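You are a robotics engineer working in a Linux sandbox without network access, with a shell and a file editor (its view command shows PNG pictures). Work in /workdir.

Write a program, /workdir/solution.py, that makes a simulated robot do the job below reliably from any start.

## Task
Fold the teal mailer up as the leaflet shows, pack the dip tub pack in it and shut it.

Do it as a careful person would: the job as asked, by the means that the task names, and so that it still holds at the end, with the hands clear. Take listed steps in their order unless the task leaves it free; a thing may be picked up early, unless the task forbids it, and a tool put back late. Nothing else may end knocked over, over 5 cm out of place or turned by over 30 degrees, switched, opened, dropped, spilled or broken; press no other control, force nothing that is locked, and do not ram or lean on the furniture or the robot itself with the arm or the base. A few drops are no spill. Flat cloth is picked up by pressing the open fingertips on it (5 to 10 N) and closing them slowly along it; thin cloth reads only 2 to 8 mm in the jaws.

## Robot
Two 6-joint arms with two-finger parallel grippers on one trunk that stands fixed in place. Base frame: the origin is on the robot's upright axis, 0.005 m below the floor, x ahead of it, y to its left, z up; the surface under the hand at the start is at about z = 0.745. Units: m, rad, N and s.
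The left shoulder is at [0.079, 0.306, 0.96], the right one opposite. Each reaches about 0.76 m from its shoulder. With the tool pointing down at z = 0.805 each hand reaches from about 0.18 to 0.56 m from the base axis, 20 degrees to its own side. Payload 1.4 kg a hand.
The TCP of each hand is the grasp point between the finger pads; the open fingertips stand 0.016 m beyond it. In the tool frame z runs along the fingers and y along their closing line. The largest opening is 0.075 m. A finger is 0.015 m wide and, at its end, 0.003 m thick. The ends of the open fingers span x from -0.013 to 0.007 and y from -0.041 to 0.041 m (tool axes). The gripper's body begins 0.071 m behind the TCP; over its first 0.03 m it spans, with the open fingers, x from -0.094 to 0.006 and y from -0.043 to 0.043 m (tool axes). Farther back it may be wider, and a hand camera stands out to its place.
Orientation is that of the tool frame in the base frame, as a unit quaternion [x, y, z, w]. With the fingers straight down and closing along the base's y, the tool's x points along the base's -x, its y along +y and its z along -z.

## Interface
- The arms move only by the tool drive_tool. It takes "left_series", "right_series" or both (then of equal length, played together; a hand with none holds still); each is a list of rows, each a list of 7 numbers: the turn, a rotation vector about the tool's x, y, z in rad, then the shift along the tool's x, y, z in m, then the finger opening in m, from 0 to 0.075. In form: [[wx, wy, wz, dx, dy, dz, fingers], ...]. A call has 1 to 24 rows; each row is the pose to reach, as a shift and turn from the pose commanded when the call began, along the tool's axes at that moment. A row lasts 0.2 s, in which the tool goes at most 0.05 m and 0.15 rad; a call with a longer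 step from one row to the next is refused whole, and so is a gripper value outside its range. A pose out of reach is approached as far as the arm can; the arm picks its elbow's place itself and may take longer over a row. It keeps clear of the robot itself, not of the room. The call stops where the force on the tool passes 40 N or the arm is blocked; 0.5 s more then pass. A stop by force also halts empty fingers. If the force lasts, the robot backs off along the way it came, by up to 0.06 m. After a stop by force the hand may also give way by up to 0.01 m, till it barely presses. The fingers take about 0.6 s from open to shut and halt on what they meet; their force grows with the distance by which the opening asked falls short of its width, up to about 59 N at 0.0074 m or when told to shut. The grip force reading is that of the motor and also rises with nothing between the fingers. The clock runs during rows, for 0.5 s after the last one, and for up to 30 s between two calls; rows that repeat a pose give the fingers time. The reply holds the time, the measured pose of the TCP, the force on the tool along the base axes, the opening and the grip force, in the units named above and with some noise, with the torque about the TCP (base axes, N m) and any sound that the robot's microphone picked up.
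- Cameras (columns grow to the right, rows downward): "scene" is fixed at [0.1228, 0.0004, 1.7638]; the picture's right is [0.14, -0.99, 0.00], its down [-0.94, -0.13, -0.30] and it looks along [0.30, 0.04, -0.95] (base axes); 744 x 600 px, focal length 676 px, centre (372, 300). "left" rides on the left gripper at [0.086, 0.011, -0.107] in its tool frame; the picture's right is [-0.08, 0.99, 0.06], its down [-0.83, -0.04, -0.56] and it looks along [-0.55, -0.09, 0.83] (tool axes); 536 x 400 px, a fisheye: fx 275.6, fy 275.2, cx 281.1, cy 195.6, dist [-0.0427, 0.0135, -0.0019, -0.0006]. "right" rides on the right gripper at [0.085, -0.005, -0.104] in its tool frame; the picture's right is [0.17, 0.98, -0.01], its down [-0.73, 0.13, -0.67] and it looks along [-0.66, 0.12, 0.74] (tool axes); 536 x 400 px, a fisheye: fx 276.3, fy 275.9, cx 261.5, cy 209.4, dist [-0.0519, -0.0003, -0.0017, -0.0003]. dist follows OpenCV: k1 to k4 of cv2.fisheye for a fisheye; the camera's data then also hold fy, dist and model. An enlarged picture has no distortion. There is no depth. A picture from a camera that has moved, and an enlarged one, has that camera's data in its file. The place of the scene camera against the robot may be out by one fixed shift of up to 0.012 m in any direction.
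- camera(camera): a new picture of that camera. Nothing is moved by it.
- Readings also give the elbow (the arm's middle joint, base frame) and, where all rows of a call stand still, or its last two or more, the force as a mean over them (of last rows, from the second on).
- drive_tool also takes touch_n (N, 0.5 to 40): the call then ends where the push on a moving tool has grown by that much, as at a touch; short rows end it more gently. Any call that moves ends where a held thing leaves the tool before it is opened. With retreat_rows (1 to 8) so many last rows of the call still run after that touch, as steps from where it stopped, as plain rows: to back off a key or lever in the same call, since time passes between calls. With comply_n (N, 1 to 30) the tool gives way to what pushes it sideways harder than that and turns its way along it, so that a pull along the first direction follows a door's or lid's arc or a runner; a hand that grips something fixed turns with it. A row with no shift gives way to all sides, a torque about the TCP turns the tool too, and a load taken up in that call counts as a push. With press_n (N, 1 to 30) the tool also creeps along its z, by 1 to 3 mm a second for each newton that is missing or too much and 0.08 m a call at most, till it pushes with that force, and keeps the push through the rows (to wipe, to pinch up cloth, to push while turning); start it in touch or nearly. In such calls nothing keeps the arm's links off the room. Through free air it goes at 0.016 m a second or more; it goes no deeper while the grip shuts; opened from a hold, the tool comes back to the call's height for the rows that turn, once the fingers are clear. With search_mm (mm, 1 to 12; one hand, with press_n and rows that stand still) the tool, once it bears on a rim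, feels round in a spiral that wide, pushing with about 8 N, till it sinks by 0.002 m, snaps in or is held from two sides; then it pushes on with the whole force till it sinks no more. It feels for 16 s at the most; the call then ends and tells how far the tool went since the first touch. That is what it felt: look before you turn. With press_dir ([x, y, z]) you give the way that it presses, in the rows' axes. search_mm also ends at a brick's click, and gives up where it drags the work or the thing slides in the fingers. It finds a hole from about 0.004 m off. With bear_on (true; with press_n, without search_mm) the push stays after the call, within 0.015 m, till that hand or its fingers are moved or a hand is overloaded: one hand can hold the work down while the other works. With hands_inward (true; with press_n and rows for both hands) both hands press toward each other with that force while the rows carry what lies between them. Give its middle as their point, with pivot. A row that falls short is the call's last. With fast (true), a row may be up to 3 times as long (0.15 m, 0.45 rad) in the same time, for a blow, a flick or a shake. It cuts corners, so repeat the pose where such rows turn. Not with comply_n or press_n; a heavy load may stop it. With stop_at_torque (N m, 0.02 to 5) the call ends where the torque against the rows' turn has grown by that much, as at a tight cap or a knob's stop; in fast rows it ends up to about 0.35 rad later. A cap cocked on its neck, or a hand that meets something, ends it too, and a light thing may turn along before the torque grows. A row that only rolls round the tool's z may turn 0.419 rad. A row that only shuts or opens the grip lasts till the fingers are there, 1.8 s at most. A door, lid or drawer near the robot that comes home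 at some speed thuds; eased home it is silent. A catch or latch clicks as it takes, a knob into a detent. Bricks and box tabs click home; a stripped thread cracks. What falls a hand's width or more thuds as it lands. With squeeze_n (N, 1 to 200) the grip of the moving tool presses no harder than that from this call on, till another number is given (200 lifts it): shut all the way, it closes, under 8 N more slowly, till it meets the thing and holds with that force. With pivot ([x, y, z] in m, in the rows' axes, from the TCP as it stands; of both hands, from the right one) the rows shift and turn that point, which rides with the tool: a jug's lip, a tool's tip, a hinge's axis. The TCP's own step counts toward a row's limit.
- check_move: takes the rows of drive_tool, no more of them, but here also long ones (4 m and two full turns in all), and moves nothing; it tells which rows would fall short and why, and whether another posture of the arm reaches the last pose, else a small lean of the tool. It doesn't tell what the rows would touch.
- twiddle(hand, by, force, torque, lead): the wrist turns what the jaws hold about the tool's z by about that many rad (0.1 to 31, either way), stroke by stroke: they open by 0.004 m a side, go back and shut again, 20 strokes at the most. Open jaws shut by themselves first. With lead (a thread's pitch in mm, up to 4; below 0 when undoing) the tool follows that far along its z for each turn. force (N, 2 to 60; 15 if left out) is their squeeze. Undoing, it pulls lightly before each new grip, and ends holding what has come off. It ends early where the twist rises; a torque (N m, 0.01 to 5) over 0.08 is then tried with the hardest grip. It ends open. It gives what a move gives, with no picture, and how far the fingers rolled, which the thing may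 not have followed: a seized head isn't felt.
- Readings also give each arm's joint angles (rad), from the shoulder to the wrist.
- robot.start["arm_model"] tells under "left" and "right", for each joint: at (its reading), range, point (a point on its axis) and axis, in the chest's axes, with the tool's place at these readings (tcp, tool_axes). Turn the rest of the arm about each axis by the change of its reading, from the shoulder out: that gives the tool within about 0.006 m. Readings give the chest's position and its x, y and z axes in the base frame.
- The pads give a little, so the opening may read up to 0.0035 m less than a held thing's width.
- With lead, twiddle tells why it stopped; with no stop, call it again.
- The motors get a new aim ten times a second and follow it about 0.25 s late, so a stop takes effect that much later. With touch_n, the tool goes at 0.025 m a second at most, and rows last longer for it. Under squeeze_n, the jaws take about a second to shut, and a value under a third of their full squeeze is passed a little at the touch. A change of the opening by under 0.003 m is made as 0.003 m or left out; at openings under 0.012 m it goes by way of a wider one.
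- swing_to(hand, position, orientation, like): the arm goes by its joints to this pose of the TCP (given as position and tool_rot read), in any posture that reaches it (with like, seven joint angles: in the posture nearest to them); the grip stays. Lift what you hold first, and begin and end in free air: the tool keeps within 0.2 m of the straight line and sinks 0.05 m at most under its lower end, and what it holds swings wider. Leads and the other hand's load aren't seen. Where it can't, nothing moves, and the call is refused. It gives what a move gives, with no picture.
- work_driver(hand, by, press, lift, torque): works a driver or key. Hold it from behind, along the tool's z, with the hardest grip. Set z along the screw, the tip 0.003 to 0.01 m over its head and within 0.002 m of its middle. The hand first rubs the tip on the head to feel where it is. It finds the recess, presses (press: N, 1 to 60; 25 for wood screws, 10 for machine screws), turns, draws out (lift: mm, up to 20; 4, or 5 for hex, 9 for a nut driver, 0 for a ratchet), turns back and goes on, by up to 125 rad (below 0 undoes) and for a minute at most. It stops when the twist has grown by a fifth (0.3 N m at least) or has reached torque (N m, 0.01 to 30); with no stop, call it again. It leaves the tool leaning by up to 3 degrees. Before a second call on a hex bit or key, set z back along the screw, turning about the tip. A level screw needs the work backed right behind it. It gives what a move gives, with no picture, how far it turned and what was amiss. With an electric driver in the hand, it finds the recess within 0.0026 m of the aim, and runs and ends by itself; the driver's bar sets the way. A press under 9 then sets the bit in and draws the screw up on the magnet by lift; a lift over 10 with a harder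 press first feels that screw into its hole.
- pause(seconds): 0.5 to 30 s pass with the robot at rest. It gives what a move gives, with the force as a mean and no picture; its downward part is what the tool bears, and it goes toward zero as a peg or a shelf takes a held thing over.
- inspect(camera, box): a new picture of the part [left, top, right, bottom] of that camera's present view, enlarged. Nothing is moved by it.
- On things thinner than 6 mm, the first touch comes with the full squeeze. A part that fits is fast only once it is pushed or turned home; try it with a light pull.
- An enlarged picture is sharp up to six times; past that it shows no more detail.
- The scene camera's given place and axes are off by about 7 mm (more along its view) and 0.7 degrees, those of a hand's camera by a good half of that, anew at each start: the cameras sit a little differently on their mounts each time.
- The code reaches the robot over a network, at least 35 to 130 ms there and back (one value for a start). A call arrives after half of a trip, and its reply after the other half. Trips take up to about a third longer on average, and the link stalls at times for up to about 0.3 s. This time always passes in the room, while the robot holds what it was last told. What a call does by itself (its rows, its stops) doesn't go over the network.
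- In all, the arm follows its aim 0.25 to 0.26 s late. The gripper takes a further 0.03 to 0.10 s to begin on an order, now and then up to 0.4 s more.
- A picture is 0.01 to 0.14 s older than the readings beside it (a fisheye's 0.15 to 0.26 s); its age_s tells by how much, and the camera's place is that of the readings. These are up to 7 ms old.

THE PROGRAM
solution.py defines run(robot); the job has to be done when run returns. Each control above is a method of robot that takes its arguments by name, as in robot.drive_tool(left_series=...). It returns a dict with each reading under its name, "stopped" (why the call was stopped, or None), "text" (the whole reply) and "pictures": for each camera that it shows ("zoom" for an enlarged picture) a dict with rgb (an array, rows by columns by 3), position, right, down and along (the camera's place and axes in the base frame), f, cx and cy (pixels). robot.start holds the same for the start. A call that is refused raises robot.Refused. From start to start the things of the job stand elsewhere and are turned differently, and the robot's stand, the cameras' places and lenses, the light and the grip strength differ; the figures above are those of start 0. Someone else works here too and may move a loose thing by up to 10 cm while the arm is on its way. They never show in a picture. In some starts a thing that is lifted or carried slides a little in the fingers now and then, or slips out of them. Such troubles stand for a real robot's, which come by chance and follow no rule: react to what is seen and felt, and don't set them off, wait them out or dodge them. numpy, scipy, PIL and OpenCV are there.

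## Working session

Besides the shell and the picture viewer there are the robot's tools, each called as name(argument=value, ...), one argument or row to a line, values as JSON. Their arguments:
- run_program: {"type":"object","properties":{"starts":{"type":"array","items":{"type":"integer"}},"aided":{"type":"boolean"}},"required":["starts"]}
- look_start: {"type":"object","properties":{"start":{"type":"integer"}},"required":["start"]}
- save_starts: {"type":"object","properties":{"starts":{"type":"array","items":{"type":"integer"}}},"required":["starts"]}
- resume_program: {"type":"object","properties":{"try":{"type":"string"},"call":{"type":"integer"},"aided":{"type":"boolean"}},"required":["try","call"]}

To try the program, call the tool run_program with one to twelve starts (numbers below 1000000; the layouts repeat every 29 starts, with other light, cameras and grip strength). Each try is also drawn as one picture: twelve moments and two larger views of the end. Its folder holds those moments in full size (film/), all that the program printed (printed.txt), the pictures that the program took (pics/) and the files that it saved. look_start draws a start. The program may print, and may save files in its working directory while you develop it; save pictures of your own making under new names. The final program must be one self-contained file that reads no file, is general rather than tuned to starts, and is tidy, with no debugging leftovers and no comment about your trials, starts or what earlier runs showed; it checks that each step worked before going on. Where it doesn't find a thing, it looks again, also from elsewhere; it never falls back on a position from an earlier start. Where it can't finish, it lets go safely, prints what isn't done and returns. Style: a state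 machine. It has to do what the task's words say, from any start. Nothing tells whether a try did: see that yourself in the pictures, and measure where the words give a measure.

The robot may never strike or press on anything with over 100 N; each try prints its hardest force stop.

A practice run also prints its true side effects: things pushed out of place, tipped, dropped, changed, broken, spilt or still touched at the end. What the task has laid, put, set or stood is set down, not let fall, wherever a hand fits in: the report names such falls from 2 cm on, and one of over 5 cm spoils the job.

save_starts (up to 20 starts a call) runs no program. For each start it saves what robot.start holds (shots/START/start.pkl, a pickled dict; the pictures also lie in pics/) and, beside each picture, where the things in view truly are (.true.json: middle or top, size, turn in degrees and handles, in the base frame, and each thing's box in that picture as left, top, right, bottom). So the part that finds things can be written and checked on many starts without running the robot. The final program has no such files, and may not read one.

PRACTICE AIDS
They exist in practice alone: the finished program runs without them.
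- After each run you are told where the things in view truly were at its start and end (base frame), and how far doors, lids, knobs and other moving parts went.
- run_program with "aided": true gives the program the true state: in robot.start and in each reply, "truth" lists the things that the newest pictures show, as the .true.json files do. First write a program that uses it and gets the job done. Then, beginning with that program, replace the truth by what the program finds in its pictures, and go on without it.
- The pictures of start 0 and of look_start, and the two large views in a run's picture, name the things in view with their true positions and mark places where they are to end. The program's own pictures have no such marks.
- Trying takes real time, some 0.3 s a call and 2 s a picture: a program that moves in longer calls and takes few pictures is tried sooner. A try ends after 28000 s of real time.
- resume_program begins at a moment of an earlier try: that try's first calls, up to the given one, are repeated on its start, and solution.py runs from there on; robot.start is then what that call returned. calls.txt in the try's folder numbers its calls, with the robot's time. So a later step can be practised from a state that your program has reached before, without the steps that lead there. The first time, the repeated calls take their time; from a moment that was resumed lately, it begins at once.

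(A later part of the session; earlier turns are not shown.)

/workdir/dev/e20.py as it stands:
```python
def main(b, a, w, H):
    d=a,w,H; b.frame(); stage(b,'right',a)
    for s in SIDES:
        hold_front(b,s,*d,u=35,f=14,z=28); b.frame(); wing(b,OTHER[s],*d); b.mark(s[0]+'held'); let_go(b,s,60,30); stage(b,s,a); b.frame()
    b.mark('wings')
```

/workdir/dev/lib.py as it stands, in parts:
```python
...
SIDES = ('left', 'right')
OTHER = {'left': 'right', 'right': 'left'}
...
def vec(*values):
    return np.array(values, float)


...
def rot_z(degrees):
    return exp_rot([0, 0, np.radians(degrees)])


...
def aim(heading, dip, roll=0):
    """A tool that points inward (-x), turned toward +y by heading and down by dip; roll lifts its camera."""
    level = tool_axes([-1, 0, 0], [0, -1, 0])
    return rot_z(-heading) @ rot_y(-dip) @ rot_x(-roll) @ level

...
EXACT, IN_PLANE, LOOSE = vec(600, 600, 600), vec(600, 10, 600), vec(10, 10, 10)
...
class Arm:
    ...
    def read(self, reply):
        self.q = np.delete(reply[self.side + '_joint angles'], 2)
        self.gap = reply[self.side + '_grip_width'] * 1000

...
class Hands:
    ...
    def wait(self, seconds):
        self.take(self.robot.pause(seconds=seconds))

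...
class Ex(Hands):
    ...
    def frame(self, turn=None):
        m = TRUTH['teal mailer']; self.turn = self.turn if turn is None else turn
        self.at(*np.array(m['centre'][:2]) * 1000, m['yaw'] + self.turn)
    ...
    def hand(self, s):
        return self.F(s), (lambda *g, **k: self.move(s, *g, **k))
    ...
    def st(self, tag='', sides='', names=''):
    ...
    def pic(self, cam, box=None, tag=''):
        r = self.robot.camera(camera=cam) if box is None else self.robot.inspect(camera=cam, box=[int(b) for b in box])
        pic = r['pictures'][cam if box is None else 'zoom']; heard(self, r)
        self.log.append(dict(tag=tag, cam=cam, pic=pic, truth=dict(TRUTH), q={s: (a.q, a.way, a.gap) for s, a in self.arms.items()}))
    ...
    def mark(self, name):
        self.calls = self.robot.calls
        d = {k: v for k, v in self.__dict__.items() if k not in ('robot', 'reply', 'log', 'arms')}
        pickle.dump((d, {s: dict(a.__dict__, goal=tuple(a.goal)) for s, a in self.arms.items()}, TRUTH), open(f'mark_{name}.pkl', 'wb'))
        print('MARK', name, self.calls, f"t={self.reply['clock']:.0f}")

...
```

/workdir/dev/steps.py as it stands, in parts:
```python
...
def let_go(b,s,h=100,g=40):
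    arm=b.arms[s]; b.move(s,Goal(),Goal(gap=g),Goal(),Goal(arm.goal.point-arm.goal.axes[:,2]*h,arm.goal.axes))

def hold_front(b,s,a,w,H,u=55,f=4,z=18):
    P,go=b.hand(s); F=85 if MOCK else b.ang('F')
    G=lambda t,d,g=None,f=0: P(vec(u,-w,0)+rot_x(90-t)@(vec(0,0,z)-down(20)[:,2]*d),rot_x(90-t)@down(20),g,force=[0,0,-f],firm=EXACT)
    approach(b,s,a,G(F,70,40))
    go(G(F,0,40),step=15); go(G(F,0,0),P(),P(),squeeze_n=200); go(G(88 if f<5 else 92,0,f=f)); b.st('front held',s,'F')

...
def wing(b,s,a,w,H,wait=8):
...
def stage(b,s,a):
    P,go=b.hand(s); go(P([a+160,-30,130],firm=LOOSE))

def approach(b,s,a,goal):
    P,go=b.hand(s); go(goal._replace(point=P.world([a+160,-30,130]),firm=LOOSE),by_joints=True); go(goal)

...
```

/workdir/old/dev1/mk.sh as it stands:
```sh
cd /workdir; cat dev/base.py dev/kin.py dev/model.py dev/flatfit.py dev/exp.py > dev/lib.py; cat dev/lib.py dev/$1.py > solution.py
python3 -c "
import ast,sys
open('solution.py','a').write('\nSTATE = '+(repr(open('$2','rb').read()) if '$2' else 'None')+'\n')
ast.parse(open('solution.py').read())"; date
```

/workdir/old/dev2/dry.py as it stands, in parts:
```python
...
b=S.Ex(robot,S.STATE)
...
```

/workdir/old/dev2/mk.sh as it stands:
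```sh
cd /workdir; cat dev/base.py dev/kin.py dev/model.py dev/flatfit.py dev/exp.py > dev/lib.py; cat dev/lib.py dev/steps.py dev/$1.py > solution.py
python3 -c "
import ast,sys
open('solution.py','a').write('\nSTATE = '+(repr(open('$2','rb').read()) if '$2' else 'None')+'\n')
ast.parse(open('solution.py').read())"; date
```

```bash
cd /workdir && cat dev/steps.py
```

```text
def drag(b, x, y, yaw, pts, far=False, f=3):
    b.frame(0); c0,y0=b.c,b.yaw; d=(yaw-y0+180)%360-180
    def G(s,t,z,press=0,pull=0):
        at=lambda t: c0+(vec(x,y,c0[2])-c0)*t+rot_z(y0+d*t)@[*pts[s],z]
        F=Frame(at(t),rot_z(-90+d*(t-.5))@np.diag([SIGN[s],1,1]))
        return F([0,0,0],aim(15,70),0,force=pull*unit(at(t+.01)-at(t))@F.axes-press*UP)
    b.go({s:[G(s,0,50)] for s in SIDES},by_joints=far)
    b.go({s:[G(s,0,8),G(s,0,3,1),G(s,0,3,f)] for s in SIDES})
    b.go({s:[G(s,t,3,f,f*.5) for t in (0,.25,.5,.75,1)] for s in SIDES},step=8); b.st('dragged','lr')
    b.go({s:[Goal(),G(s,1,50)] for s in SIDES}); b.pic('scene'); b.at(x,y,yaw); b.st('drag'); b.pretend(x,y,yaw)

def hold(b, s, u, v, R, f=10, h=50, g=0):
    P,go=b.hand(s)
    go(P(vec(u,v,14)-R[:,2]*h,R,g),P([u,v,14],R)); go(P([u,v,2],force=[0,0,-1]),step=3); b.anchor(s); go(P(force=[0,0,-f]))

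def unhold(b, s, *to, h=40):
    P,go=b.hand(s); p=b.anchor(s); go(P(),P(p+[0,0,5]),P(p+[0,0,5]-b.arms[s].goal.axes[:,2]@P.axes*h),*to)

def arc(h, t, r, v=0, n=0):
    return vec(h,v,0)+rot_y(-t)@[r,0,n]

def true_frame(b):
    c=lambda n: np.array(TRUTH[n]['centre'])*1000
    o=c('teal mailer'); v=unit(o-c('front wall')); u=unit(c('right front ear')-c('left front ear'))
    R=tool_axes(np.cross(u,v),u); return Frame(o,R)

def mirrored(F,s): return Frame(F.origin,F.axes@np.diag([SIGN[s],1,1]))

def lift_strip(b, s, a, w, H, h=26):
    end=a+2*H+5.4; P,go=b.hand(s)
    go(P([end+15,0,50],aim(0,86),0,firm=EXACT),P([end+6,0,5]))
    go(P([end+5,0,-2.5],force=[0,0,-1]),P([end-3,0,-2.5],force=[-1.5,0,-1]),step=3)
    b.anchor(s); go(P(force=[-3,0,-.5])); p=b.anchor(s); b.st('push',s)
    A=lambda z,f: P(p+[-z*z/150,0,z],force=[-f,0,0])
    go(*[A(z,3) for z in np.linspace(0,h,6)[1:]],step=3); b.wait(4); b.st('up',s)
    go(*[A(z,2.5) for z in np.linspace(h,5,5)[1:]],A(5,0),P(p+[10,0,5]),step=3); b.st('rel',s,'Ri Rt Ro')
    return p

def pinch_strip(b, s, a, w, H, p, lam=10):
    P,go=b.hand(s); g=16; R=lambda t: rot_y(-t)@aim(lam,0); low=vec(0,g/2*np.sign(-R(30)[2,1]),0); r0=p[0]-2-a
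    go(P(p+[8,0,25],R(33),g,at=low),P(p+[5,0,6],R(33),at=low))
    go(P(p+[4,0,1],R(33),at=low,force=[0,0,-1]),P(p+[-14,0,1],R(33),at=low,force=[-1.5,0,-1]),step=3); b.st('scoop',s,'Ri Rt Ro')
    go(P(p+[-22,0,4],R(29),at=low,force=[-1,0,0]),P(p+[-28,0,12],R(24),at=low,force=[-.5,0,0]),step=4); b.st('in',s)
    go(*[P(p+[-29,0,14],gap=0)]*4); b.st('pinch',s)
    P=b.F('right'); return P.local(b.arms[s].pose()[0]), P.axes.T@b.arms[s].pose()[1]

BALL=vec(0,0,-5)
def ear(b,s,a,w,H,k,wait=8):
    """k=+1 back, -1 front"""
    P,go=b.hand(s)
    heads={1:([0,60,140],[-5,0,45]),-1:([0,90,140],[50,25,15])}[k]
    def E(t,z={1:20,-1:32}[k],f=0,r=None):
        d=rot_z(-k*t); r=r or np.interp(t,[30,90,150],{1:[28,24,32],-1:[28,33,38]}[k])
        return P(vec(a-3,k*w,z)+d@[r,k*6.5,0],aim(np.interp(t,*heads),45),0,at=BALL,force=d@[.4*f*(k<0),-k*f*(1.4 if k<0 else 1),0])
    nm=s[0].upper()+('be B' if k>0 else 'fe'); t0=-40 if k>0 else -15
    go(E(t0/2,H+25,r=70),E(t0/2,r=70),E(t0,r=34)); b.st('pre',s)
    go(*[E(t,f=.5) for t in (0,30,60,90)],step=8); b.st('90',s,nm)
    go(*[E(t,f=1.2) for t in (115,135,155)],step=8); b.st('150',s,nm); b.wait(wait)
    go(*[E(t) for t in (125,100,70)],E(60,H+25,r=70),step=15); b.st('rest','',nm)

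def erect(b,s,a,w,H):
    P,go=b.hand(s); E=lambda t,u: P(vec(u,w,0)+rot_x(t)@[0,H+1.15*w,-6.5],aim(-5,35),0,at=BALL)
    go(E(90,a+H+15),E(50,a+H+15),E(50,a+10)); go(E(70,a+10),E(96,a+10),step=10); b.st('erect',s,'B lid'); b.wait(2)
    go(E(80,a+10),E(80,a+H+15),step=10); b.st('erected','','B lid')

def down(lam): return tool_axes(rot_y(lam)@-UP,[1,0,0])

def hold_lid(b,s,a,w,H,f=2,u=65,to=89):
    P,go=b.hand(s); top=2*H+2*w-9; B=70 if MOCK else b.ang('B')
    G=lambda t,d,g=None,f=0: P(vec(u,w,0)+rot_x(t-90)@(vec(0,0,top)+down(20)[:,2]*d),rot_x(t-90)@down(20),g,force=[0,0,-f],firm=IN_PLANE)
    go(G(B,-30,70),by_joints=True); go(G(B,68),step=15); go(G(B,68,0),P(),P()); b.st('lid',s)
    go(G(to,68,f=1),G(to,68,f=f),step=10); b.st('lid held',s,'B lid')

def let_go(b,s,h=100,g=40):
    arm=b.arms[s]; b.move(s,Goal(),Goal(gap=g),Goal(),Goal(arm.goal.point-arm.goal.axes[:,2]*h,arm.goal.axes))

def hold_front(b,s,a,w,H,u=55,f=4,z=18):
    P,go=b.hand(s); F=85 if MOCK else b.ang('F')
    G=lambda t,d,g=None,f=0: P(vec(u,-w,0)+rot_x(90-t)@(vec(0,0,z)-down(20)[:,2]*d),rot_x(90-t)@down(20),g,force=[0,0,-f],firm=EXACT)
    approach(b,s,a,G(F,70,40))
    go(G(F,0,40),step=15); go(G(F,0,0),P(),P(),squeeze_n=200); go(G(88 if f<5 else 92,0,f=f)); b.st('front held',s,'F')

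def front_wall(b,a,w,H,x=385,u=50):
    T=true_frame(b); o=T.world([0,w,0]); b.at(*(o-rot_z(b.yaw)@[0,w,0])[:2],b.yaw); P,go=b.hand('left'); R=down(20)
    def Q(t,th,f=0,g=0,up=0):
        return b.F('left')(vec(u,w,up)+rot_x(-th)@[0,-2*w,0]+rot_x(90-t)@[0,0,18],rot_x(90-t)@R,g,force=vec(0,0,-f),firm=EXACT)
    go(Q(82,82,g=60)); go(Q(82,82),P(),P(),P()); b.st('regrip','l','B')
    go(Q(80,80,up=20)); b.at(x,0,-90); go(Q(70,70,up=30),Q(55,55),step=15); b.st('placed','l')
    go(Q(58,40,1),Q(65,22,2),Q(75,5,2),Q(80,0,3),Q(95,0,3),Q(110,0,3),step=8); b.st('down','l'); b.wait(5); go(Q(90,0,3)); b.frame(); b.pretend(x,0,-90); b.frame(); b.mark('front')

def get_under(b,s,a,w,H,v=-20):
    P,go=b.hand(s); o=OTHER[s]; end=a+2*H+5.4; keep=b.arms[o].goal; S=s[0].upper(); nm=f'{S}o {S}t {S}i'
    go(P([end+30,v,60],aim(15,35),0),P([end+15,v,6]))
    b.move(o,keep._replace(point=keep.point+[0,0,35],force=vec(0,0,0)),step=10); b.st('lifted')
    go(P([end-14,v,5]),step=8); b.move(o,keep,step=10); b.st('under',s,nm+' B F'); b.frame()

def comb(b,s,a,w,H,f=5):
    P,go=b.hand(s); B=70 if MOCK else b.ang('B'); top=.705*H+(.295*H-3.5)*14/(w-4.5)*2; R=aim(22,32,-8)
    def C(t,up=0,f=0):
        return P(vec(a-6,w-18.5,up+7)+rot_x(t-90)@[0,18.5-w,top],R,0,at=vec(-11.5,0,-28),force=[0,0,-f],firm=EXACT)
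    go(C(B,35)); go(C(B,5),C(B,0,.5),C((B+90)/2,0,1),C(90,0,1),step=4); b.st('comb',s,'B F'); go(C(90,0,f)); b.st('comb',s,'B F')

def roll_goal(P,a,H,phi,g,el,f=0,r=30,t=90,lam=40,n=0):
    R=rot_x(lam)@aim(0,el); d=rot_y(90-t-phi)
    return P(vec(a,0,0)+rot_y(90-t)@[-3*min(1,phi/90),0,H]+d@[3+n,0,r],R,g,at=vec(0,g/2*np.sign(-R[0,1]),0),force=d@[-f,0,0],firm=IN_PLANE)

def crease_side(b,s,a,w,H,v=-20):
    P,go=b.hand(s); S=s[0].upper(); nm=f'{S}o {S}t {S}i'; W=lambda *x,**k: roll_goal(P,a,H,*x,**k)
    U=lambda t,r,el: P(arc(a,t,r,np.interp(t,[10,70],[v,0]),-4),aim(15,el))
    go(U(12,2*H-10,35),U(30,2*H-12,35),U(50,2*H-14,35),U(70,H+36,42),step=8); b.st('70',s,nm)
    go(W(-20,15,50),W(0,30,55,1),step=8); b.st('0',s,nm); b.mark(s[0]+'up')
    go(W(30,40,60,2),W(60,40,65,2),step=6); b.st('60',s,nm)

def lock_side(b,s,a,w,H,again=False):
    P,go=b.hand(s); S=s[0].upper(); nm=f'{S}o {S}t {S}i'; W=lambda *x,**k: roll_goal(P,a,H,*x,**k)
    if again:
        go(W(95,55,45,t=50,n=45),by_joints=True); go(W(95,55,45,t=50,n=3),step=15); go(W(92,48,55,t=70,n=2),step=6); b.st('again',s,nm)
    go(W(90,40,68,2.5),step=6); b.st('90',s,nm+' B F')
    go(W(112,36,75,2.5),W(135,29,80,2.5),step=4); b.st('135',s,nm)
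    go(W(155,20,85),W(170,14,88),step=4); b.st('170',s,nm)
    go(P(vec(a-3.3,0,H-30),gap=0),P(),P(),P()); b.st('shut',s,nm+' B F')

def grip_here(b,s,f):
    arm=b.arms[s]; b.settle(s); b.move(s,Goal(axes=arm.pose()[1],firm=EXACT,force=vec(0,0,-f)))

def set_strip(b,s,a,w,H,to=70):
    get_under(b,s,a,w,H); P,go=b.hand(s); U=lambda t,r: P(arc(a,t,r,-20,-4),aim(15,35))
    go(U(12,2*H-10),U(30,2*H-12),U(50,2*H-14),U(to,2*H-16),step=10); b.st('set',s,s[0].upper()+'o')
    go(U(45,2*H-14),U(15,2*H-12),U(15,2*H+25),U(40,2*H+35),step=12); b.st('set','',s[0].upper()+'o')

def jaw_comb(b,s,a,w,H,f=5):
    P,go=b.hand(s); o=OTHER[s]; R=aim(0,40,-90); nm='B F'
    C=lambda z,g,f=0: P(vec(a-7,0,z),R,g,at=vec(6,0,-18),force=[0,0,-f],firm=EXACT)
    go(C(H+35,75)); go(C(H+8,75)); go(C(H+1,75,1),step=3); b.st('touch',s,nm); go(C(H,75,3)); let_go(b,o); b.st('alone',s,nm)
    go(*[C(H-(75-g)*.25,g,3) for g in range(71,34,-4)]); b.st('35',s,nm)
    go(*[C(H-(75-g)*.25,g,f) for g in range(31,18,-4)]); b.st('19',s,nm)
    grip_here(b,s,f); go(P(gap=24,force=[0,0,-f])); b.st('24',s,nm)

def roll_side(b,s,a,w,H,v=-20):
    P,go=b.hand(s); S=s[0].upper(); nm=f'{S}o {S}t {S}i B F'; W=lambda *x,**k: roll_goal(P,a,H,*x,**k)
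    U=lambda t,r,el=35: P(arc(a,t,r,np.interp(t,[10,70],[v,0]),-4),aim(15,el),0)
    go(U(40,2*H+45),by_joints=True); go(U(8,2*H+25))
    go(U(12,2*H-10),U(30,2*H-12),U(50,2*H-14),U(70,H+36,42),W(-20,15,50),W(0,30,55,1),step=8); b.st('0',s,nm); b.mark(s[0]+'up')
    go(W(30,40,60,2),W(60,40,65,2),W(90,40,68,2),W(112,36,75,2),W(135,30,82,2),step=6); b.st('135',s,nm)
    R=lambda el: rot_x(40)@aim(0,el); out=lambda g: vec(0,g/2*np.sign(R(90)[0,1]),0)
    G=lambda z,g,el=92,f=0: P(vec(a+1.5,0,z),R(el),g,at=out(g),force=[0,0,-f],firm=IN_PLANE)
    go(G(22,28,88,2),G(14,28,90,2),step=5); b.st('deep',s,nm); b.wait(3)
    go(G(14,22),G(14,16),G(14,10),P(gap=0),squeeze_n=200); b.st('shut',s,nm); b.mark(s[0]+'shut')
    go(P(),P(),squeeze_n=9); b.anchor(s)
    for f in (16,22,28):
        go(P(force=[0,0,-f])); b.st(f'p{f}',s,nm)
    go(P()); b.st('locked',s,nm)

def hold_side(b,s,a,w,H):
    P,go=b.hand(s); G=lambda z,g,f=0: P(vec(a-3.3,0,z),rot_x(35)@aim(0,90),g,force=[0,0,-f],firm=IN_PLANE)
    go(G(H+25,35)); go(G(25,35),step=10); go(G(25,0),P(),P(),squeeze_n=200); grip_here(b,s,5)

def pack_in(b,a,w,H):
    t=TRUTH['dip tub pack']; c=np.array(t['centre'])*1000; yaw=(t['yaw']+90)%180-90
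    K=Frame([c[0],c[1],b.z0-1.5],rot_z(yaw+180)); P,go=b.hand('right'); R=lambda lean: rot_y(lean)@tool_axes(-UP,[1,0,0])
    go(K([0,0,90],R(20),75),by_joints=True); go(K([0,0,16],R(20),firm=EXACT),step=12); go(P(gap=0),P(),P(),P(),squeeze_n=12); b.st('gripped','r'); b.pic('right')
    go(K([0,0,110],R(20))); go(P([a+150,-25,110],R(20),firm=EXACT),by_joints=True); go(P([20,-20,110])); b.pic('right'); b.frame(); P,go=b.hand('right')
    go(P([0,-3,85],R(20),firm=EXACT)); go(P([0,0,19],force=[0,0,-1]),step=10); b.st('placed','r'); go(P(gap=62),P(),P([0,0,90])); go(P([a+30,-40,120])); b.pic('scene'); print(TRUTH['dip tub pack'])

def wing(b,s,a,w,H,wait=8):
    P,go=b.hand(s); nm=s[0].upper()+'w lid'
    def E(t,f=0,r=None):
        d=rot_z(-t); r=r or np.interp(t,[20,90,150],[30,22,30])
        return P(vec(a-10.7,w-1.5*f*d[0,0],H+w*np.interp(t,[20,80],[.74,.85]))+d@[r,6.5,0],aim(np.interp(t,[0,60,140],[-5,0,50]),30),0,at=BALL,force=d@[0,-f,0])
    approach(b,s,a,E(-12,r=110)); go(E(-30,r=38))
    go(*[E(t,f=1.5) for t in (0,30)],step=8); b.st('30',s,nm)
    go(*[E(t,f=1.5) for t in (60,90)],step=8); b.st('90',s,nm)
    go(*[E(t,f=2) for t in (115,140,160)],step=8); b.st('150',s,nm); b.wait(wait)
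    go(*[E(t) for t in (125,100,70)],E(55,r=80),step=15); b.st('rest','',nm); stage(b,s,a)

def stage(b,s,a):
    P,go=b.hand(s); go(P([a+160,-30,130],firm=LOOSE))

def approach(b,s,a,goal):
    P,go=b.hand(s); go(goal._replace(point=P.world([a+160,-30,130]),firm=LOOSE),by_joints=True); go(goal)

def flap(b,s,a,w,H,u=50):
    P,go=b.hand(s); l=2*w-3; nm='lid flap'
    def G(psi,phi,r,g,tool=None,f=0,up=0):
        R=rot_x(psi+phi if tool is None else tool)@down(25)
        return P(vec(u,w,H)+rot_x(psi)@(vec(0,0,l)+rot_x(phi)@[0,1.5*up,r]),R,g,at=vec(0,up*g/2*np.sign(down(25)[1,1]),0),force=rot_x(psi)@[0,f,0],firm=IN_PLANE)
    go(G(0,0,75,50),by_joints=True); go(G(0,0,16,50),step=12); go(G(0,0,16,0),P(),P(),squeeze_n=200); b.st('flap',s,nm)
    go(G(0,20,16,0,f=1),G(-5,50,16,0,f=1),step=8); b.st('50',s,nm)
    go(G(-10,75,16,0,f=1),G(-15,100,16,0,f=1),step=8); b.st('100',s,nm); b.wait(6)
    go(G(-5,65,16,0),step=12); b.st('back',s,nm); go(G(-3,60,16,35)); u+=90; go(G(-3,60,50,35)); b.st('rest','',nm)

def tuck(b,s,a,w,H):
    o=OTHER[s]; P,go=b.hand(s); Q,goo=b.hand(o); l=2*w-3; nm='lid flap Lw Rw'
    S=lambda u,v: Q([u,w+v,30],aim(-20,35),0,at=BALL)
    approach(b,o,a,S(a+50,45)); goo(S(30,14),S(25,7)); b.st('stop',o)
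    def T(psi,phi,dip,r=24,f=0,down=0):
        d=rot_x(psi+phi)
        return P(vec(0,w,H)+rot_x(psi)@[0,0,l]+d@[0,6.5,r],aim(55,dip),0,at=BALL,force=d@[0,-f,0]+rot_x(psi)@[0,-down,0])
    return T,nm
```

```bash
cd /workdir && cat dev/exp.py dev/cam.py dev/mk.sh dev/e20.py
```

```text
import inspect, traceback
MOCK = False
SHORT = {'front wall':'F','back wall':'B','lid':'lid','tuck flap':'flap','left outer wall':'Lo','left wall top':'Lt','left inner wall':'Li','left front ear':'Lfe','left back ear':'Lbe','left lid wing':'Lw',
 'right outer wall':'Ro','right wall top':'Rt','right inner wall':'Ri','right front ear':'Rfe','right back ear':'Rbe','right lid wing':'Rw'}
KNOWN = {0.192: ((192,102.5,53.8), {'left':[-13,-12,16,-7,-17,26],'right':[13,-8,14,-23,24,-31]}),
         0.207: ((207,115,58.3), {'left':[-10,13,-16,25,8,18],'right':[4,16,-21,29,22,-47]}),
         0.202: ((202,110,64.8), {'left':[-18,22,-21,32,2,14],'right':[5,23,-35,51,60,23]})}
TRUTH = {}
def fmt(v, n=0):
    return ('[' + ' '.join(f'{x:.{n}f}' for x in v) + ']').replace('-0 ', '0 ').replace('-0]', '0]')
def where():
    return next((f'{f.function}: ' + f.code_context[0].strip()[:60] if f.code_context else f'{f.function}:{f.lineno}') for f in inspect.stack()[3:] if f.function not in ('go', 'move', '<lambda>', '<dictcomp>', 'plan'))
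NOTED = set()
def note(arm, wanted, goal, q):
    d = np.degrees(log_rot(wanted.axes.T @ goal.axes))
    if MOCK and np.linalg.norm(d) > 8 and (arm.side, where()) not in NOTED:
        NOTED.add((arm.side, where())); print('  dev', arm.side[0], fmt(d), fmt(q, 1), where())
def heard(h, r):
    TRUTH.update({t['name'].replace('teal mailer ', ''): t for t in r.get('truth') or []})
    for k, v in r.items():
        if not k.startswith(('left', 'right', 'chest')) and k not in ('stopped', 'text', 'clock', 'truth', 'pictures', 'arm_model', 'taken') and 'times; it' not in k and 'stop' not in k: print('  >>', k, v)

class Counted:
    def __init__(self, robot): self.r, self.calls, self.start = robot, 0, robot.start
    def __getattr__(self, name):
        if name != 'Refused': self.calls += 1
        return getattr(self.r, name)

class Ex(Hands):
    def __init__(self, robot, state):
        robot = Counted(robot); self.log = []
        if state:
            d, arms, t = pickle.loads(state); self.__dict__.update(d); TRUTH.update(t); robot.calls = self.calls
        else:
            self.start = {k: robot.start[k] for k in ('arm_model', 'chest axes', 'chest position')}
            self.scene = {k: v for k, v in robot.start['pictures']['scene'].items() if k != 'rgb'}
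        Hands.__init__(self, robot, self.start)
        if state:
            for s in SIDES: self.arms[s].__dict__.update(arms[s]); self.arms[s].goal = Goal(*self.arms[s].goal)
        else:
            m = TRUTH['teal mailer']; self.dims, offs = KNOWN[m['size'][0]]; self.z0 = m['centre'][2] * 1000; self.shown = {}; self.turn = 0
            for s, a in self.arms.items(): a.offset = np.array(offs[s]) / 1000; a.table = self.z0 - 1.5; a.restart(a.q)
            self.frame()
    def frame(self, turn=None):
        m = TRUTH['teal mailer']; self.turn = self.turn if turn is None else turn
        self.at(*np.array(m['centre'][:2]) * 1000, m['yaw'] + self.turn)
    def at(self, x, y, yaw):
        self.c, self.yaw = vec(x, y, self.z0), yaw
    def pretend(self, x, y, yaw):
        if MOCK: TRUTH['teal mailer'].update(centre=[x / 1000, y / 1000, self.z0 / 1000], yaw=yaw)
    def F(self, s):
        return Frame(self.c, rot_z(self.yaw) @ np.diag([SIGN[s], 1, 1]))
    def hand(self, s):
        return self.F(s), (lambda *g, **k: self.move(s, *g, **k))
    def anchor(self, s):
        return self.F(s).local(self.settle(s))
    def ang(self, short):
        return next((t['now'] for n, t in TRUTH.items() if SHORT.get(n) == short), 0)
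    def st(self, tag='', sides='', names=''):
        m = TRUTH['teal mailer']; out = f"{tag} "
        for s in SIDES:
            if s[0] not in sides[:1] and sides != 'lr': continue
            a = self.arms[s]; F = self.F(s); tip, R = a.pose(); p = tip + R @ a.goal.at
            out += f"{s[0]}{fmt(F.local(p))} e{fmt((p - a.goal.point) @ F.axes)} F{fmt(a.push() @ F.axes)} " + (f'g{a.gap:.1f} ' if a.gap > .3 else '')
        out += f"m{fmt(self.F('right').local(np.array(m['centre']) * 1000))}{m['yaw']:.0f}" + (f"/{m['tilt']} " if m['tilt'] else ' ')
        for n, t in sorted(TRUTH.items()):
            if 'now' in t and (abs(t['now'] - self.shown.get(n, 0)) > 1.9 or SHORT.get(n) in names.split()):
                self.shown[n] = t['now']; out += f"{SHORT.get(n, n)}={t['now']:.0f} "
        print(out)
    def pic(self, cam, box=None, tag=''):
        r = self.robot.camera(camera=cam) if box is None else self.robot.inspect(camera=cam, box=[int(b) for b in box])
        pic = r['pictures'][cam if box is None else 'zoom']; heard(self, r)
        self.log.append(dict(tag=tag, cam=cam, pic=pic, truth=dict(TRUTH), q={s: (a.q, a.way, a.gap) for s, a in self.arms.items()}))
    def zoom(self, rad=200, at=(0, 0, 30)):
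        scene = Camera(self.scene)
        uv = scene.project(self.F('right').world(at)); d = rad * scene.focal[0] / np.linalg.norm(self.c - scene.position)
        self.pic('scene', np.r_[np.maximum(uv - [d, d * .8], 0), np.minimum(uv + [d, d * .8], [744, 600])])
    def peek(self, cam, at, rad):
        self.pic(cam); c = Camera(self.log[-1]['pic']); X = self.F('right').world(at)
        uv = c.project(X); d = rad * c.focal[0] / np.linalg.norm(X - c.position)
        self.pic(cam, np.r_[np.maximum(uv - [d, d * .75], 0), np.minimum(uv + [d, d * .75], [536, 400])])
    def mark(self, name):
        self.calls = self.robot.calls
        d = {k: v for k, v in self.__dict__.items() if k not in ('robot', 'reply', 'log', 'arms')}
        pickle.dump((d, {s: dict(a.__dict__, goal=tuple(a.goal)) for s, a in self.arms.items()}, TRUTH), open(f'mark_{name}.pkl', 'wb'))
        print('MARK', name, self.calls, f"t={self.reply['clock']:.0f}")

def run(robot):
    b = Ex(robot, STATE)
    try:
        main(b, b.dims[0] / 2, b.dims[1] / 2, b.dims[2])
        if MOCK: print('dry ok')
    except Exception as e:
        tb = [f for f in traceback.extract_tb(e.__traceback__) if f.name not in ('go', 'move', 'plan', '<lambda>', '<dictcomp>') and 'solution' in f.filename]
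        print('ERR', repr(e)[:220], tb[-1].name, tb[-1].line[:90]); b.st('err', 'lr')
    if not MOCK: pickle.dump(b.log, open('log.pkl', 'wb'))


class Camera:
    def __init__(self, picture):
        self.rgb = picture.get('rgb')
        self.position = vec(*picture['position']) * 1000
        self.axes = Rotation.from_matrix(np.column_stack([picture[k] for k in ('right', 'down', 'along')])).as_matrix()
        self.focal = vec(picture['f'], picture.get('fy', picture['f']))
        self.centre = vec(picture['cx'], picture['cy']) - 0.5
        self.fisheye = np.r_[1, picture['dist']][::-1] if picture.get('model') == 'fisheye' else None

    def bulge(self, angle):
        return np.polyval(self.fisheye, np.minimum(angle, 1.4) ** 2)

    def pixels(self, X):
        """Pixels of points given in the camera's own axes."""
        if self.fisheye is None:
            return X[..., :2] / np.maximum(X[..., 2:], 1e-3) * self.focal + self.centre
        r = np.hypot(X[..., 0], X[..., 1]) + 1e-12
        angle = np.arctan2(r, X[..., 2])
        return X[..., :2] * (angle * self.bulge(angle) / r)[..., None] * self.focal + self.centre

    def rays(self, pixels):
        """Directions of pixels, in the camera's own axes."""
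        m = (np.asarray(pixels, float) - self.centre) / self.focal
        r = np.linalg.norm(m, axis=-1) + 1e-12
        angle = np.arctan(r)
        for _ in range(0 if self.fisheye is None else 12):
            angle = r / self.bulge(angle)
        return np.concatenate([m * (np.sin(angle) / r)[..., None], np.cos(angle)[..., None]], -1)

    def project(self, points):
        return self.pixels((points - self.position) @ self.axes)

    def on_level(self, pixels, z):
        rays = self.rays(pixels) @ self.axes.T
        return self.position + rays * ((z - self.position[2]) / rays[..., 2])[..., None]
cd /workdir; cat dev/base.py dev/arm.py dev/cam.py dev/exp.py > dev/lib.py; cat dev/lib.py dev/steps.py dev/$1.py > solution.py
python3 -c "
import ast,sys
open('solution.py','a').write('\nSTATE = '+(repr(open('$2','rb').read()) if '$2' else 'None')+'\n')
ast.parse(open('solution.py').read())"; date +%H:%M; python3 dev/dry.py ${3:-1}
def main(b, a, w, H):
    d=a,w,H; b.frame(); stage(b,'right',a)
    for s in SIDES:
        hold_front(b,s,*d,u=35,f=14,z=28); b.frame(); wing(b,OTHER[s],*d); b.mark(s[0]+'held'); let_go(b,s,60,30); stage(b,s,a); b.frame()
    b.mark('wings')
```

```bash
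cd /workdir && cat dev/e13.py dev/e16.py dev/e18.py dev/e19.py dev/dry.py dev/model.py; cat runs/074_start1/printed.txt; cat runs/073_start1/printed.txt; ls runs/073_start1 runs/073_start1/film
```

```text
def main(b, a, w, H):
    end=a+2*H+5.4; far=3*w+2*H-9
    b.go({'left':[b.F('left')([60,0,70],aim(20,62),0)],'right':[b.F('right')([end+15,0,70],aim(0,86),0)]},by_joints=True)
    hold(b,'left',30,0,aim(20,62),8)
    p=lift_strip(b,'right',a,w,H); tip,R=pinch_strip(b,'right',a,w,H,p)
    unhold(b,'left',b.F('left')([300,0,200])); b.mark('pinch')
    def blank(c,yaw,tau,rho):
        R=rot_z(yaw)@rot_x(-tau)@rot_y(-rho); return Frame(c+rot_z(yaw)@[-60,far,0]-R@[-60,far,0],R)
    G=lambda *x: blank(*x)(tip-[-3,0,10],rot_y(16)@R,firm=EXACT)
    c1=vec(b.c[0]+15,55,b.c[2])
    b.move('right',G(b.c,b.yaw,8,14),G((b.c+c1)/2,-102,30,12),G(c1,-112,55,10),step=12); b.pic('scene'); b.st('tilted','r')
    T=blank(c1,-112,55,10) if MOCK else true_frame(b); M=blank(c1,-112,55,10)
    print('off',fmt(M.local(T.world([0,-w-H,0]))+[0,w+H,0]),fmt(np.degrees(log_rot(M.axes.T@T.axes))))
    P=mirrored(T,'left'); go=lambda *g,**k: b.move('left',*g,**k); RL=aim(80,0,180); z=RL[:,2]
    deep=vec(15,-w-H+82,0)
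    go(P(deep-z*130+[200,0,40],RL,50),by_joints=True); go(P(deep-z*110,RL,50,firm=EXACT)); b.pic('left')
    go(P(deep),step=12); b.st('forked','l'); go(P(gap=0),P(),P(),P()); b.st('both','l')
    arm=b.arms['right']; b.move('right',Goal(gap=50),Goal(),Goal(arm.goal.point-arm.goal.axes[:,2]*70,arm.goal.axes)); b.st('handed','l'); b.mark('handed')
    b.at(b.c[0]+15,110,-112); P=b.F('left')
    def Q(t,f=0,psi=None,gap=None,at=None,up=0):
        return P([0,w,0]+rot_x(-t)@(deep-[0,w,0])+[0,far-w,0]+rot_x(-up)@[0,w-far,0],rot_x(-(psi or t))@RL,gap,force=[0,0,-f],at=at,firm=EXACT)
    go(Q(55,up=50),step=12); b.st('moved','l')
    go(Q(55,1,up=35),Q(57,1,up=20),step=12); b.st('half','l'); go(Q(60,2,up=8),Q(62,4),step=8); b.st('62','l')
    go(*[Q(t,4) for t in (75,90,100)],step=8); b.st('100','l'); b.mark('t100'); b.zoom(250)
    low=lambda g: vec(0,g/2*np.sign(-RL[2,1]),0)
    go(Q(100,2,at=low(0)),*[Q(100,1.5,gap=g,at=low(g)) for g in range(5,76,5)],step=8); b.st('open','l')
    go(*[Q(t,2,100,at=low(75)) for t in (110,120)],step=8); b.st('120','l')
    go(*[Q(t,2,100,at=low(75)) for t in (130,142)],step=8); b.st('140','l'); b.zoom(250); b.wait(8)
    go(*[Q(t,1,min(t,100),at=low(75)) for t in (130,115,100,85,75)],step=8); b.st('rest','l'); b.mark('back')
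def main(b, a, w, H):
    d=a,w,H; P,go=b.hand('left'); RL=aim(80,0,180); deep=vec(15,-w-H+82,0)
    def Q(t,f=0,psi=None,gap=None,at=None):
        return P([0,w,0]+rot_x(-t)@(deep-[0,w,0]),rot_x(-(psi or t))@RL,gap,force=[0,0,-f],at=at,firm=EXACT)
    low=lambda g: vec(0,g/2*np.sign(-RL[2,1]),0)
    go(Q(100,2,at=low(0)),*[Q(100,1.5,gap=g,at=low(g)) for g in range(5,76,5)],step=8); b.st('open','l')
    go(*[Q(t,2,100,at=low(75)) for t in (110,120,130,142)],step=8); b.st('140','l')
    go(Q(150,3,100,at=low(75)),step=8); b.st('150','l'); go(Q(157,4,100,at=low(75)),step=8); b.st('157','l'); b.wait(15); b.st('waited','l')
    go(*[Q(t,1,min(t,100),at=low(75)) for t in (145,130,115,100,85,75)],step=8); b.st('rest','l'); b.mark('back')
    front_wall(b,*d)
    P,go=b.hand('right'); go(P([a+100,0,130],aim(0,50),0),by_joints=True)
    ear(b,'right',*d,-1); b.frame(); ear(b,'right',*d,1); b.frame(); b.mark('rears')
    get_under(b,'right',*d); P,go=b.hand('right')
    U=lambda t,r: P(arc(a,t,r,-20,-4),aim(15,35))
    go(U(12,2*H-10),U(30,2*H-12),U(55,2*H-14),U(30,2*H-12),U(10,2*H-10),U(10,2*H+25),U(40,2*H+25),step=10); b.st('set','','Ro')
    erect(b,'right',*d); go(U(40,2*H+25),U(10,2*H+25)); b.frame(); side(b,'right',*d); b.mark('rside')
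def main(b, a, w, H):
    d=a,w,H; set_strip(b,'right',*d,60); let_go(b,'left',70)
    P,go=b.hand('left'); go(P([a+100,-40,130],aim(20,50),0),by_joints=True); b.frame()
    hold_front(b,'right',*d,u=35); b.frame()
    ear(b,'left',*d,-1); b.frame(); ear(b,'left',*d,1); b.frame(); set_strip(b,'left',*d,60); b.frame(); b.mark('lears')
    comb(b,'left',*d); let_go(b,'right'); b.st('combed','l','B F'); b.frame(); b.mark('comb')
    P,go=b.hand('right'); U=lambda t,r: P(arc(a,t,r,-20,-4),aim(15,35),0)
    go(U(40,2*H+45),by_joints=True); go(U(8,2*H+25))
    crease_side(b,'right',*d); lock_side(b,'right',*d); let_go(b,'right',70,30); b.st('open','r','Ro Rt Ri'); b.mark('rside')
def main(b, a, w, H):
    d=a,w,H; b.frame()
    for arm in b.arms.values(): arm.row=arm.q,arm.gap,arm.goal.force
    hold_side(b,'right',*d)
    L,gol=b.hand('left'); p=b.anchor('left'); gol(L(),L(p+[0,-5,30]),L(p+[80,-20,40])); b.st('free','l','F B'); b.frame(); b.mark('held')
    roll_side(b,'left',*d); let_go(b,'left',70,30); b.st('open','l','Lo Lt Li'); b.mark('lside')
"""python3 dev/dry.py start: kinematic dry run of solution.py"""
import sys,json,glob,pickle,os,numpy as np
sys.path.insert(0,'/workdir'); import solution as S
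S.MOCK=True
n=int(sys.argv[1]); start=pickle.load(open(f'/workdir/shots/{n}/start.pkl','rb'))
start['truth']=json.load(open(glob.glob(f'/workdir/shots/{n}/pics/*scene*.true.json')[0]))['things'] if not S.STATE else None
class Fake: pass
robot=Fake(); robot.start=start
def go(self,goals,step=30,by_joints=False,**o):
    for s,p in goals.items():
        a=self.arms[s]; rows,a.goal=a.plan(p,step,by_joints)
        j=np.abs(np.diff([a.q]+[r[0] for r in rows],axis=0)).max()
        if j>.4: print('  JUMP',s,round(j,2),S.traceback.extract_stack()[-4].line[:70])
        a.q=rows[-1][0]; a.gap=a.goal.gap
def park(self,s):
    a=self.arms[s]; a.q=a.solve(S.Goal(S.vec(200,-500*S.SIGN[s],980),S.tool_axes(-S.UP,[-.6,S.SIGN[s],0]),at=-S.TIP,firm=S.EXACT),S.vec(0,.3,1.6,1,1.57,0))[0]; a.restart(a.q)
S.Ex.go=go; S.Ex.park=park
for f in ('pic','peek','zoom','mark','st','wait','insist'): setattr(S.Ex,f,lambda *a,**k:None)
S.run(robot)

CARD = 0.003
RIM = 0.0066

def panels(L, W, H):
    """name -> (parent, hinge point, hinge axis, outline), in the flat blank's axes (u right, v to the lid)."""
    a, b = L / 2, W / 2
    ear, lid, wing, flap = b - 0.0045, W - 0.003, H - 0.0097, H - 0.006
    e, l, t, top = a - 0.003, a - 0.0107, a - 0.0157, b + H
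    r = 0.42 * flap
    arc = [(t - r + r * np.cos(x), top + lid + flap - r + r * np.sin(x)) for x in np.radians([0, 22.5, 45, 67.5, 90])]
    notch = [(0.011 * np.cos(x), -top + 0.011 * np.sin(x)) for x in np.radians([180, 135, 90, 45, 0])]
    P = {'floor': (None, None, None, [(-a, -b), (a, -b), (a, b), (-a, b)]),
         'front': ('floor', (0, -b), (-1, 0), [(-e, -top), *notch, (e, -top), (e, -b), (-e, -b)]),
         'back': ('floor', (0, b), (1, 0), [(-e, b), (e, b), (e, top), (-e, top)]),
         'lid': ('back', (0, top), (1, 0), [(-l, top), (l, top), (l, top + lid), (-l, top + lid)]),
         'flap': ('lid', (0, top + lid), (1, 0), [(-t, top + lid), (t, top + lid), *arc, *[(-x, y) for x, y in arc[::-1]]])}
    for side, s in (('left', -1), ('right', 1)):
        def add(name, parent, at, outline, flip=1):
            pts = [(s * x, flip * y) for x, y in outline]
            P[side + ' ' + name] = (parent, (s * at, 0), (0, -s), pts if s * flip > 0 else pts[::-1])
        shape = [(e, b + 0.003), (e + ear - 0.004, b + 0.003), (e + ear, b + 0.007), (e + ear, b + 0.705 * H), (e + ear / 2, top - 0.0035), (e, top - 0.0015)]
        add('front ear', 'front', e, shape, -1)
        add('back ear', 'back', e, shape)
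        add('outer', 'floor', a, [(a, -b - 0.0013), (a + H, -b - 0.0013), (a + H, b + 0.0013), (a, b + 0.0013)])
        i, end = a + H + RIM, a + 2 * H + RIM - 0.0012
        add('rim', side + ' outer', a + H, [(a + H, -b + 0.0027), (i, -b + 0.003), (i, b - 0.003), (a + H, b - 0.0027)])
        add('inner', side + ' rim', i, [(i, -b + 0.003), (end, -b + 0.0058), (end, b - 0.0058), (i, b - 0.003)])
        add('wing', 'lid', l, [(l, top + 0.0025), (l + 0.15 * wing, top + 0.0035), (l + 0.45 * wing, top + 0.11 * lid), (l + 0.7 * wing, top + 0.23 * lid),
                               (l + wing, top + 0.445 * lid), (l + wing, top + lid - 0.0245), (l, top + lid - 0.007)])
    return P

def panel_frames(P, angles):
    F = {}
    for name, (parent, at, axis, _) in P.items():
        if parent is None:
            F[name] = (np.eye(3), np.zeros(3))
            continue
        R0, t0 = F[parent]
        at = np.array([*at, 0.0])
        ang = np.radians(angles.get(name, 0.0))
        K = skew([*axis, 0.0])
        R = R0 @ (np.eye(3) + np.sin(ang) * K + (1 - np.cos(ang)) * K @ K)
        F[name] = (R, R0 @ at + t0 - R @ at)
    return F

def tealness(rgb):
    x = rgb.astype(np.float32)
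    gb = (x[..., 1] + x[..., 2]) / 2
    return (gb - x[..., 0]) / (gb + 12)
front held l[38 -52 25] e[3 -2 -3] F[0 0 -13] g2.3 m[0 0 0]-90 F=91 
30 r[113 44 94] e[-1 4 1] F[0 -1 0] m[0 0 0]-90 B=91 lid=7 Rw=13 
90 r[95 43 104] e[4 13 6] F[-3 -2 -1] m[0 0 0]-90 lid=10 Rw=21 
  >> the left forearm leant on something, up to 6 N 
150 r[80 60 104] e[21 22 6] F[-8 3 -3] m[-3 1 0]-89 lid=3 Rw=58 
rest m[-3 1 0]-89 lid=7 Rw=32 
MARK lheld 323 t=481
front held r[38 -50 27] e[3 0 -1] F[0 0 -14] g2.5 m[0 1 0]-89 F=91 lid=0 
30 l[111 45 93] e[-2 5 0] F[1 -2 1] m[0 0 0]-89 Lw=12 lid=7 
90 l[97 42 102] e[5 13 5] F[-4 -1 -1] m[-1 -1 0]-88 Lw=16 lid=9 
150 l[80 58 101] e[20 21 4] F[-6 1 -2] m[5 2 0]-90 Lw=58 lid=3 
rest m[5 1 0]-90 Lw=32 lid=2 
MARK rheld 356 t=531
MARK wings 360 t=536
front held l[37 -52 25] e[2 -1 -3] F[0 0 -13] g2.3 m[0 -1 0]-90 F=91 
pre r[113 74 88] e[-2 -2 -1] F[1 1 1] m[0 0 0]-90 B=89 
30 r[113 31 87] e[-2 -5 -2] F[-1 -2 1] m[0 0 0]-90 B=91 lid=6 Rw=40 
90 r[89 10 87] e[-3 -14 -2] F[-3 3 0] m[0 0 0]-90 B=88 lid=-3 Rw=76 
150 r[53 27 88] e[-7 -8 -1] F[0 4 0] m[0 1 0]-90 lid=-8 Rw=123 
rest m[-1 3 0]-89 lid=-1 Rw=58 
MARK lheld 323 t=481
front held r[38 -49 26] e[3 1 -2] F[0 0 -13] g2.5 m[0 3 0]-90 F=91 
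pre l[113 73 86] e[-2 -3 -3] F[1 0 2] m[0 0 0]-90 
30 l[112 34 87] e[-2 -3 -1] F[-1 -2 1] m[-1 -2 0]-89 B=91 Lw=32 lid=6 
90 l[90 11 84] e[-2 -12 -5] F[-3 2 0] m[0 -1 0]-90 B=88 Lw=76 lid=-3 
150 l[57 27 84] e[-3 -8 -5] F[-2 4 -1] m[0 0 0]-90 Lw=126 lid=-6 
rest m[1 2 0]-91 Lw=60 lid=-1 
MARK rheld 356 t=531
MARK wings 360 t=536
runs/073_start1:
calls.txt
film
film.png
log.pkl
mark_lheld.pkl
mark_rheld.pkl
mark_wings.pkl
pics
printed.txt
solution.py

runs/073_start1/film:
00_434s.png
01_434s.png
02_434s.png
03_434s.png
04_457s.png
05_457s.png
06_484s.png
07_484s.png
08_510s.png
09_510s.png
10_536s.png
11_536s.png
```

View /workdir/runs/073_start1/film.png

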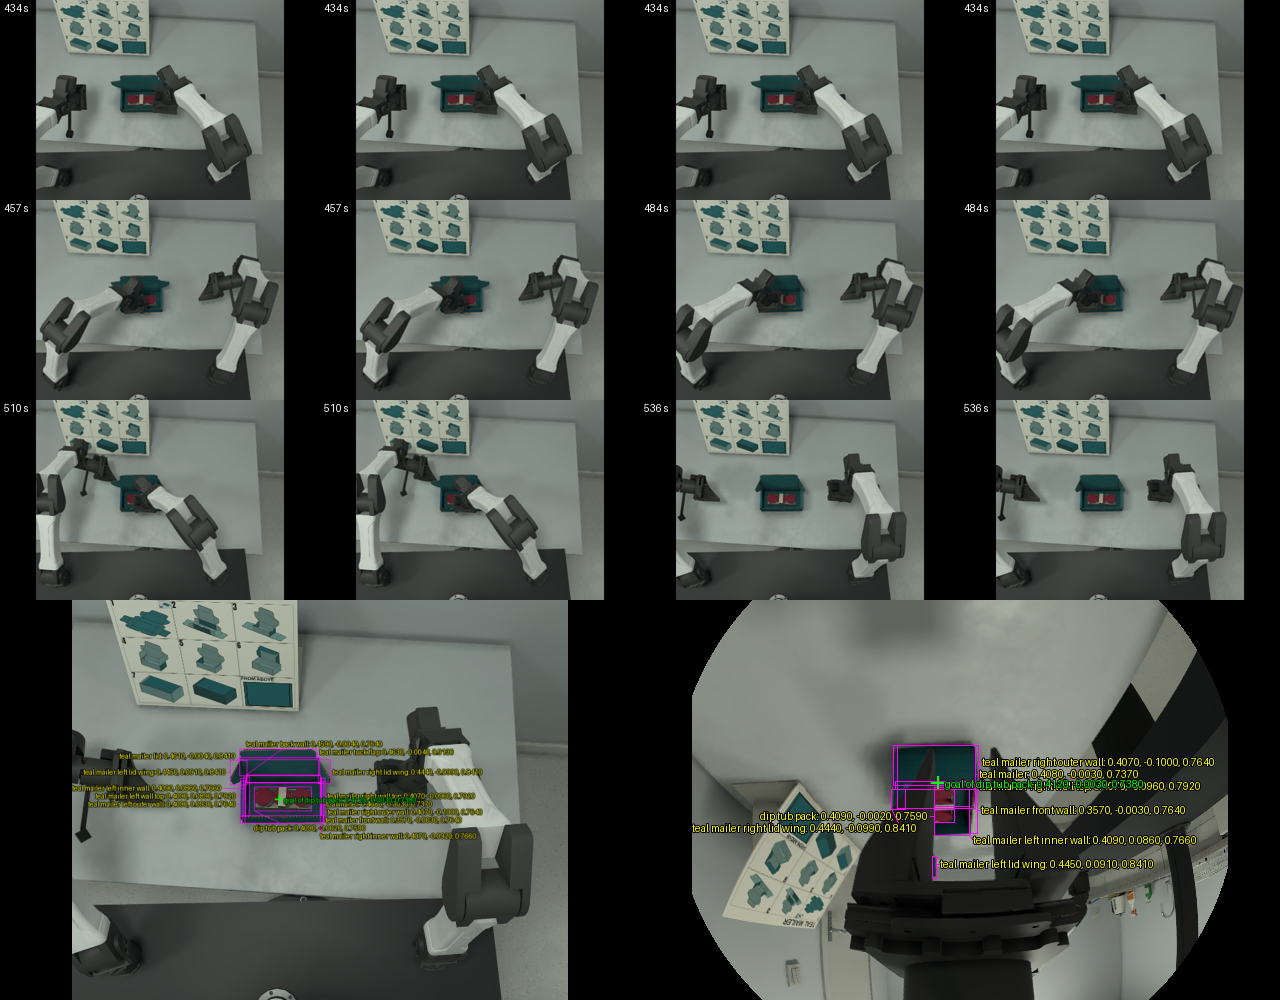

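```bash
cd /workdir && grep -A12 "^def main" runs/071_start1/solution.py | cut -c1-250 | grep -v STATE; cat runs/071_start1/printed.txt | head -20; grep -A8 "^def main" runs/070_start1/solution.py | cut -c1-250| grep -v STATE
```

```text
def main(b, a, w, H):
    d=a,w,H; b.frame(); stage(b,'right',a)
    hold_side(b,'right',*d); b.frame(); flap(b,'left',*d); stage(b,'left',a); b.frame(); b.mark('flap')
    wing(b,'left',*d); stage(b,'left',a); let_go(b,'right',70,30); stage(b,'right',a); b.frame()
    hold_front(b,'left',*d); b.frame(); wing(b,'right',*d); b.mark('wings')

flap l[50 52 166] e[0 1 -3] F[0 0 0] g2.1 m[0 0 0]-90 B=89 lid=1 flap=-1 
50 l[52 45 163] e[2 -4 -2] F[-1 4 -1] g2.1 m[0 1 0]-90 lid=2 flap=42 
100 l[51 62 154] e[1 1 2] F[0 -1 0] g2.1 m[3 1 0]-89 B=88 lid=-9 flap=97 
back l[52 47 160] e[2 1 -1] F[-2 4 -3] g2.1 m[0 6 0]-92 lid=3 flap=58 
rest m[0 5 0]-91 B=89 lid=1 flap=56 
MARK flap 323 t=482
pre l[110 76 110] e[-2 -2 -3] F[1 0 1] m[0 0 0]-90 
90 l[95 35 114] e[3 7 1] F[-2 -1 0] m[0 -7 0]-87 B=91 Lw=15 lid=6 flap=44 
150 l[80 53 115] e[21 17 2] F[-7 3 -3] m[9 4 0]-92 Lw=60 lid=4 
rest m[8 2 0]-90 Lw=34 lid=2 
front held l[33 -13 54] e[-22 39 36] F[-2 0 -15] m[66 30 0]-98 F=90 flap=50 
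pre r[110 76 111] e[-1 -2 -2] F[1 0 1] m[0 0 0]-98 
90 r[89 24 114] e[-3 -5 1] F[-1 1 0] m[1 -25 0]-111 lid=2 Rw=2 
150 r[59 43 122] e[0 8 9] F[0 0 0] m[-25 -34 0]-116 lid=1 Rw=1 
rest m[-25 -34 0]-116 lid=1 Rw=1 
MARK wings 355 t=540
def main(b, a, w, H):
    d=a,w,H; b.frame(); stage(b,'right',a)
    hold_side(b,'right',*d); b.frame(); flap(b,'left',*d); stage(b,'left',a); b.frame(); b.mark('flap')
    wing(b,'left',*d); stage(b,'left',a); let_go(b,'right',70,30); stage(b,'right',a); b.frame()
    hold_front(b,'left',*d); b.frame(); wing(b,'right',*d); b.mark('wings')
```

```bash
cd /workdir && python3 - <<'E'
import re
s=open('dev/steps.py').read()
i=s.index('def wing('); j=s.index('def stage(')
s=s[:i]+'''def wing(b,s,a,w,H,wait=8):
    P,go=b.hand(s); nm=s[0].upper()+'w lid flap'; R=aim(0,20,-90)
    def J(u,v,g=50,f=(0,0,0),h=42):
        return P(vec(a-10.7+u,w+v,H+h),R,g,at=vec(0,g/2,0),force=f,firm=EXACT)
    def E(t,f=0,r=30):
        d=rot_z(-t); return J(*(d@[r,3,0])[:2],f=d@[0,-f,0],h=np.interp(t,[30,90],[34,42]))
    approach(b,s,a,J(110,28,h=34)); go(J(28,28,h=34))
    go(E(0,3),E(30,3),step=8); b.st('30',s,nm)
    go(E(60,1),E(90,1.5),step=8); b.st('90',s,nm)
    go(E(115,1.5),J(-25,-28,f=[-1.5,0,0]),step=8); b.st('135',s,nm)
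    go(J(-25,-28,30,f=[-1.5,0,0]),J(-25,-19,21,f=[-1,0,0]),J(-25,-11,13,f=[-1,0,0]),step=5); b.st('160',s,nm); b.pic(s); b.wait(wait)
    go(J(-25,-19,21),J(-25,-28,30),J(-20,-30),J(60,-30),step=12); b.st('rest','',nm); stage(b,s,a)

'''+s[j:]
open('dev/steps.py','w').write(s)
open('dev/e20.py','w').write('''def main(b, a, w, H):
    d=a,w,H; b.frame(); let_go(b,'right',70,30); stage(b,'right',a); b.frame()
    for s in SIDES:
        hold_front(b,s,*d,u=35,f=14,z=28); b.frame(); b.mark(s[0]+'hold'); wing(b,OTHER[s],*d); let_go(b,s,60,30); stage(b,s,a); b.frame()
    b.mark('wings')
''')
E
sh dev/mk.sh e20 runs/071_start1/mark_flap.pkl
```

```text
11:33
  dev r [5 6 4] [-0.3 0.5 1.8 1.2 0.5 -2.0] approach: P,go=b.hand(s); go(goal._replace(point=P.world([a+160,-30,13
  dev r [6 6 4] [-0.3 0.5 2.0 1.1 0.5 -2.0] stage: P,go=b.hand(s); go(P([a+160,-30,130],firm=LOOSE))
  dev l [-6 6 -4] [-0.3 0.5 1.8 1.1 0.5 -1.9] approach: P,go=b.hand(s); go(goal._replace(point=P.world([a+160,-30,13
  dev l [-7 6 -5] [-0.3 0.5 1.9 1.1 0.5 -1.9] stage: P,go=b.hand(s); go(P([a+160,-30,130],firm=LOOSE))
dry ok
```

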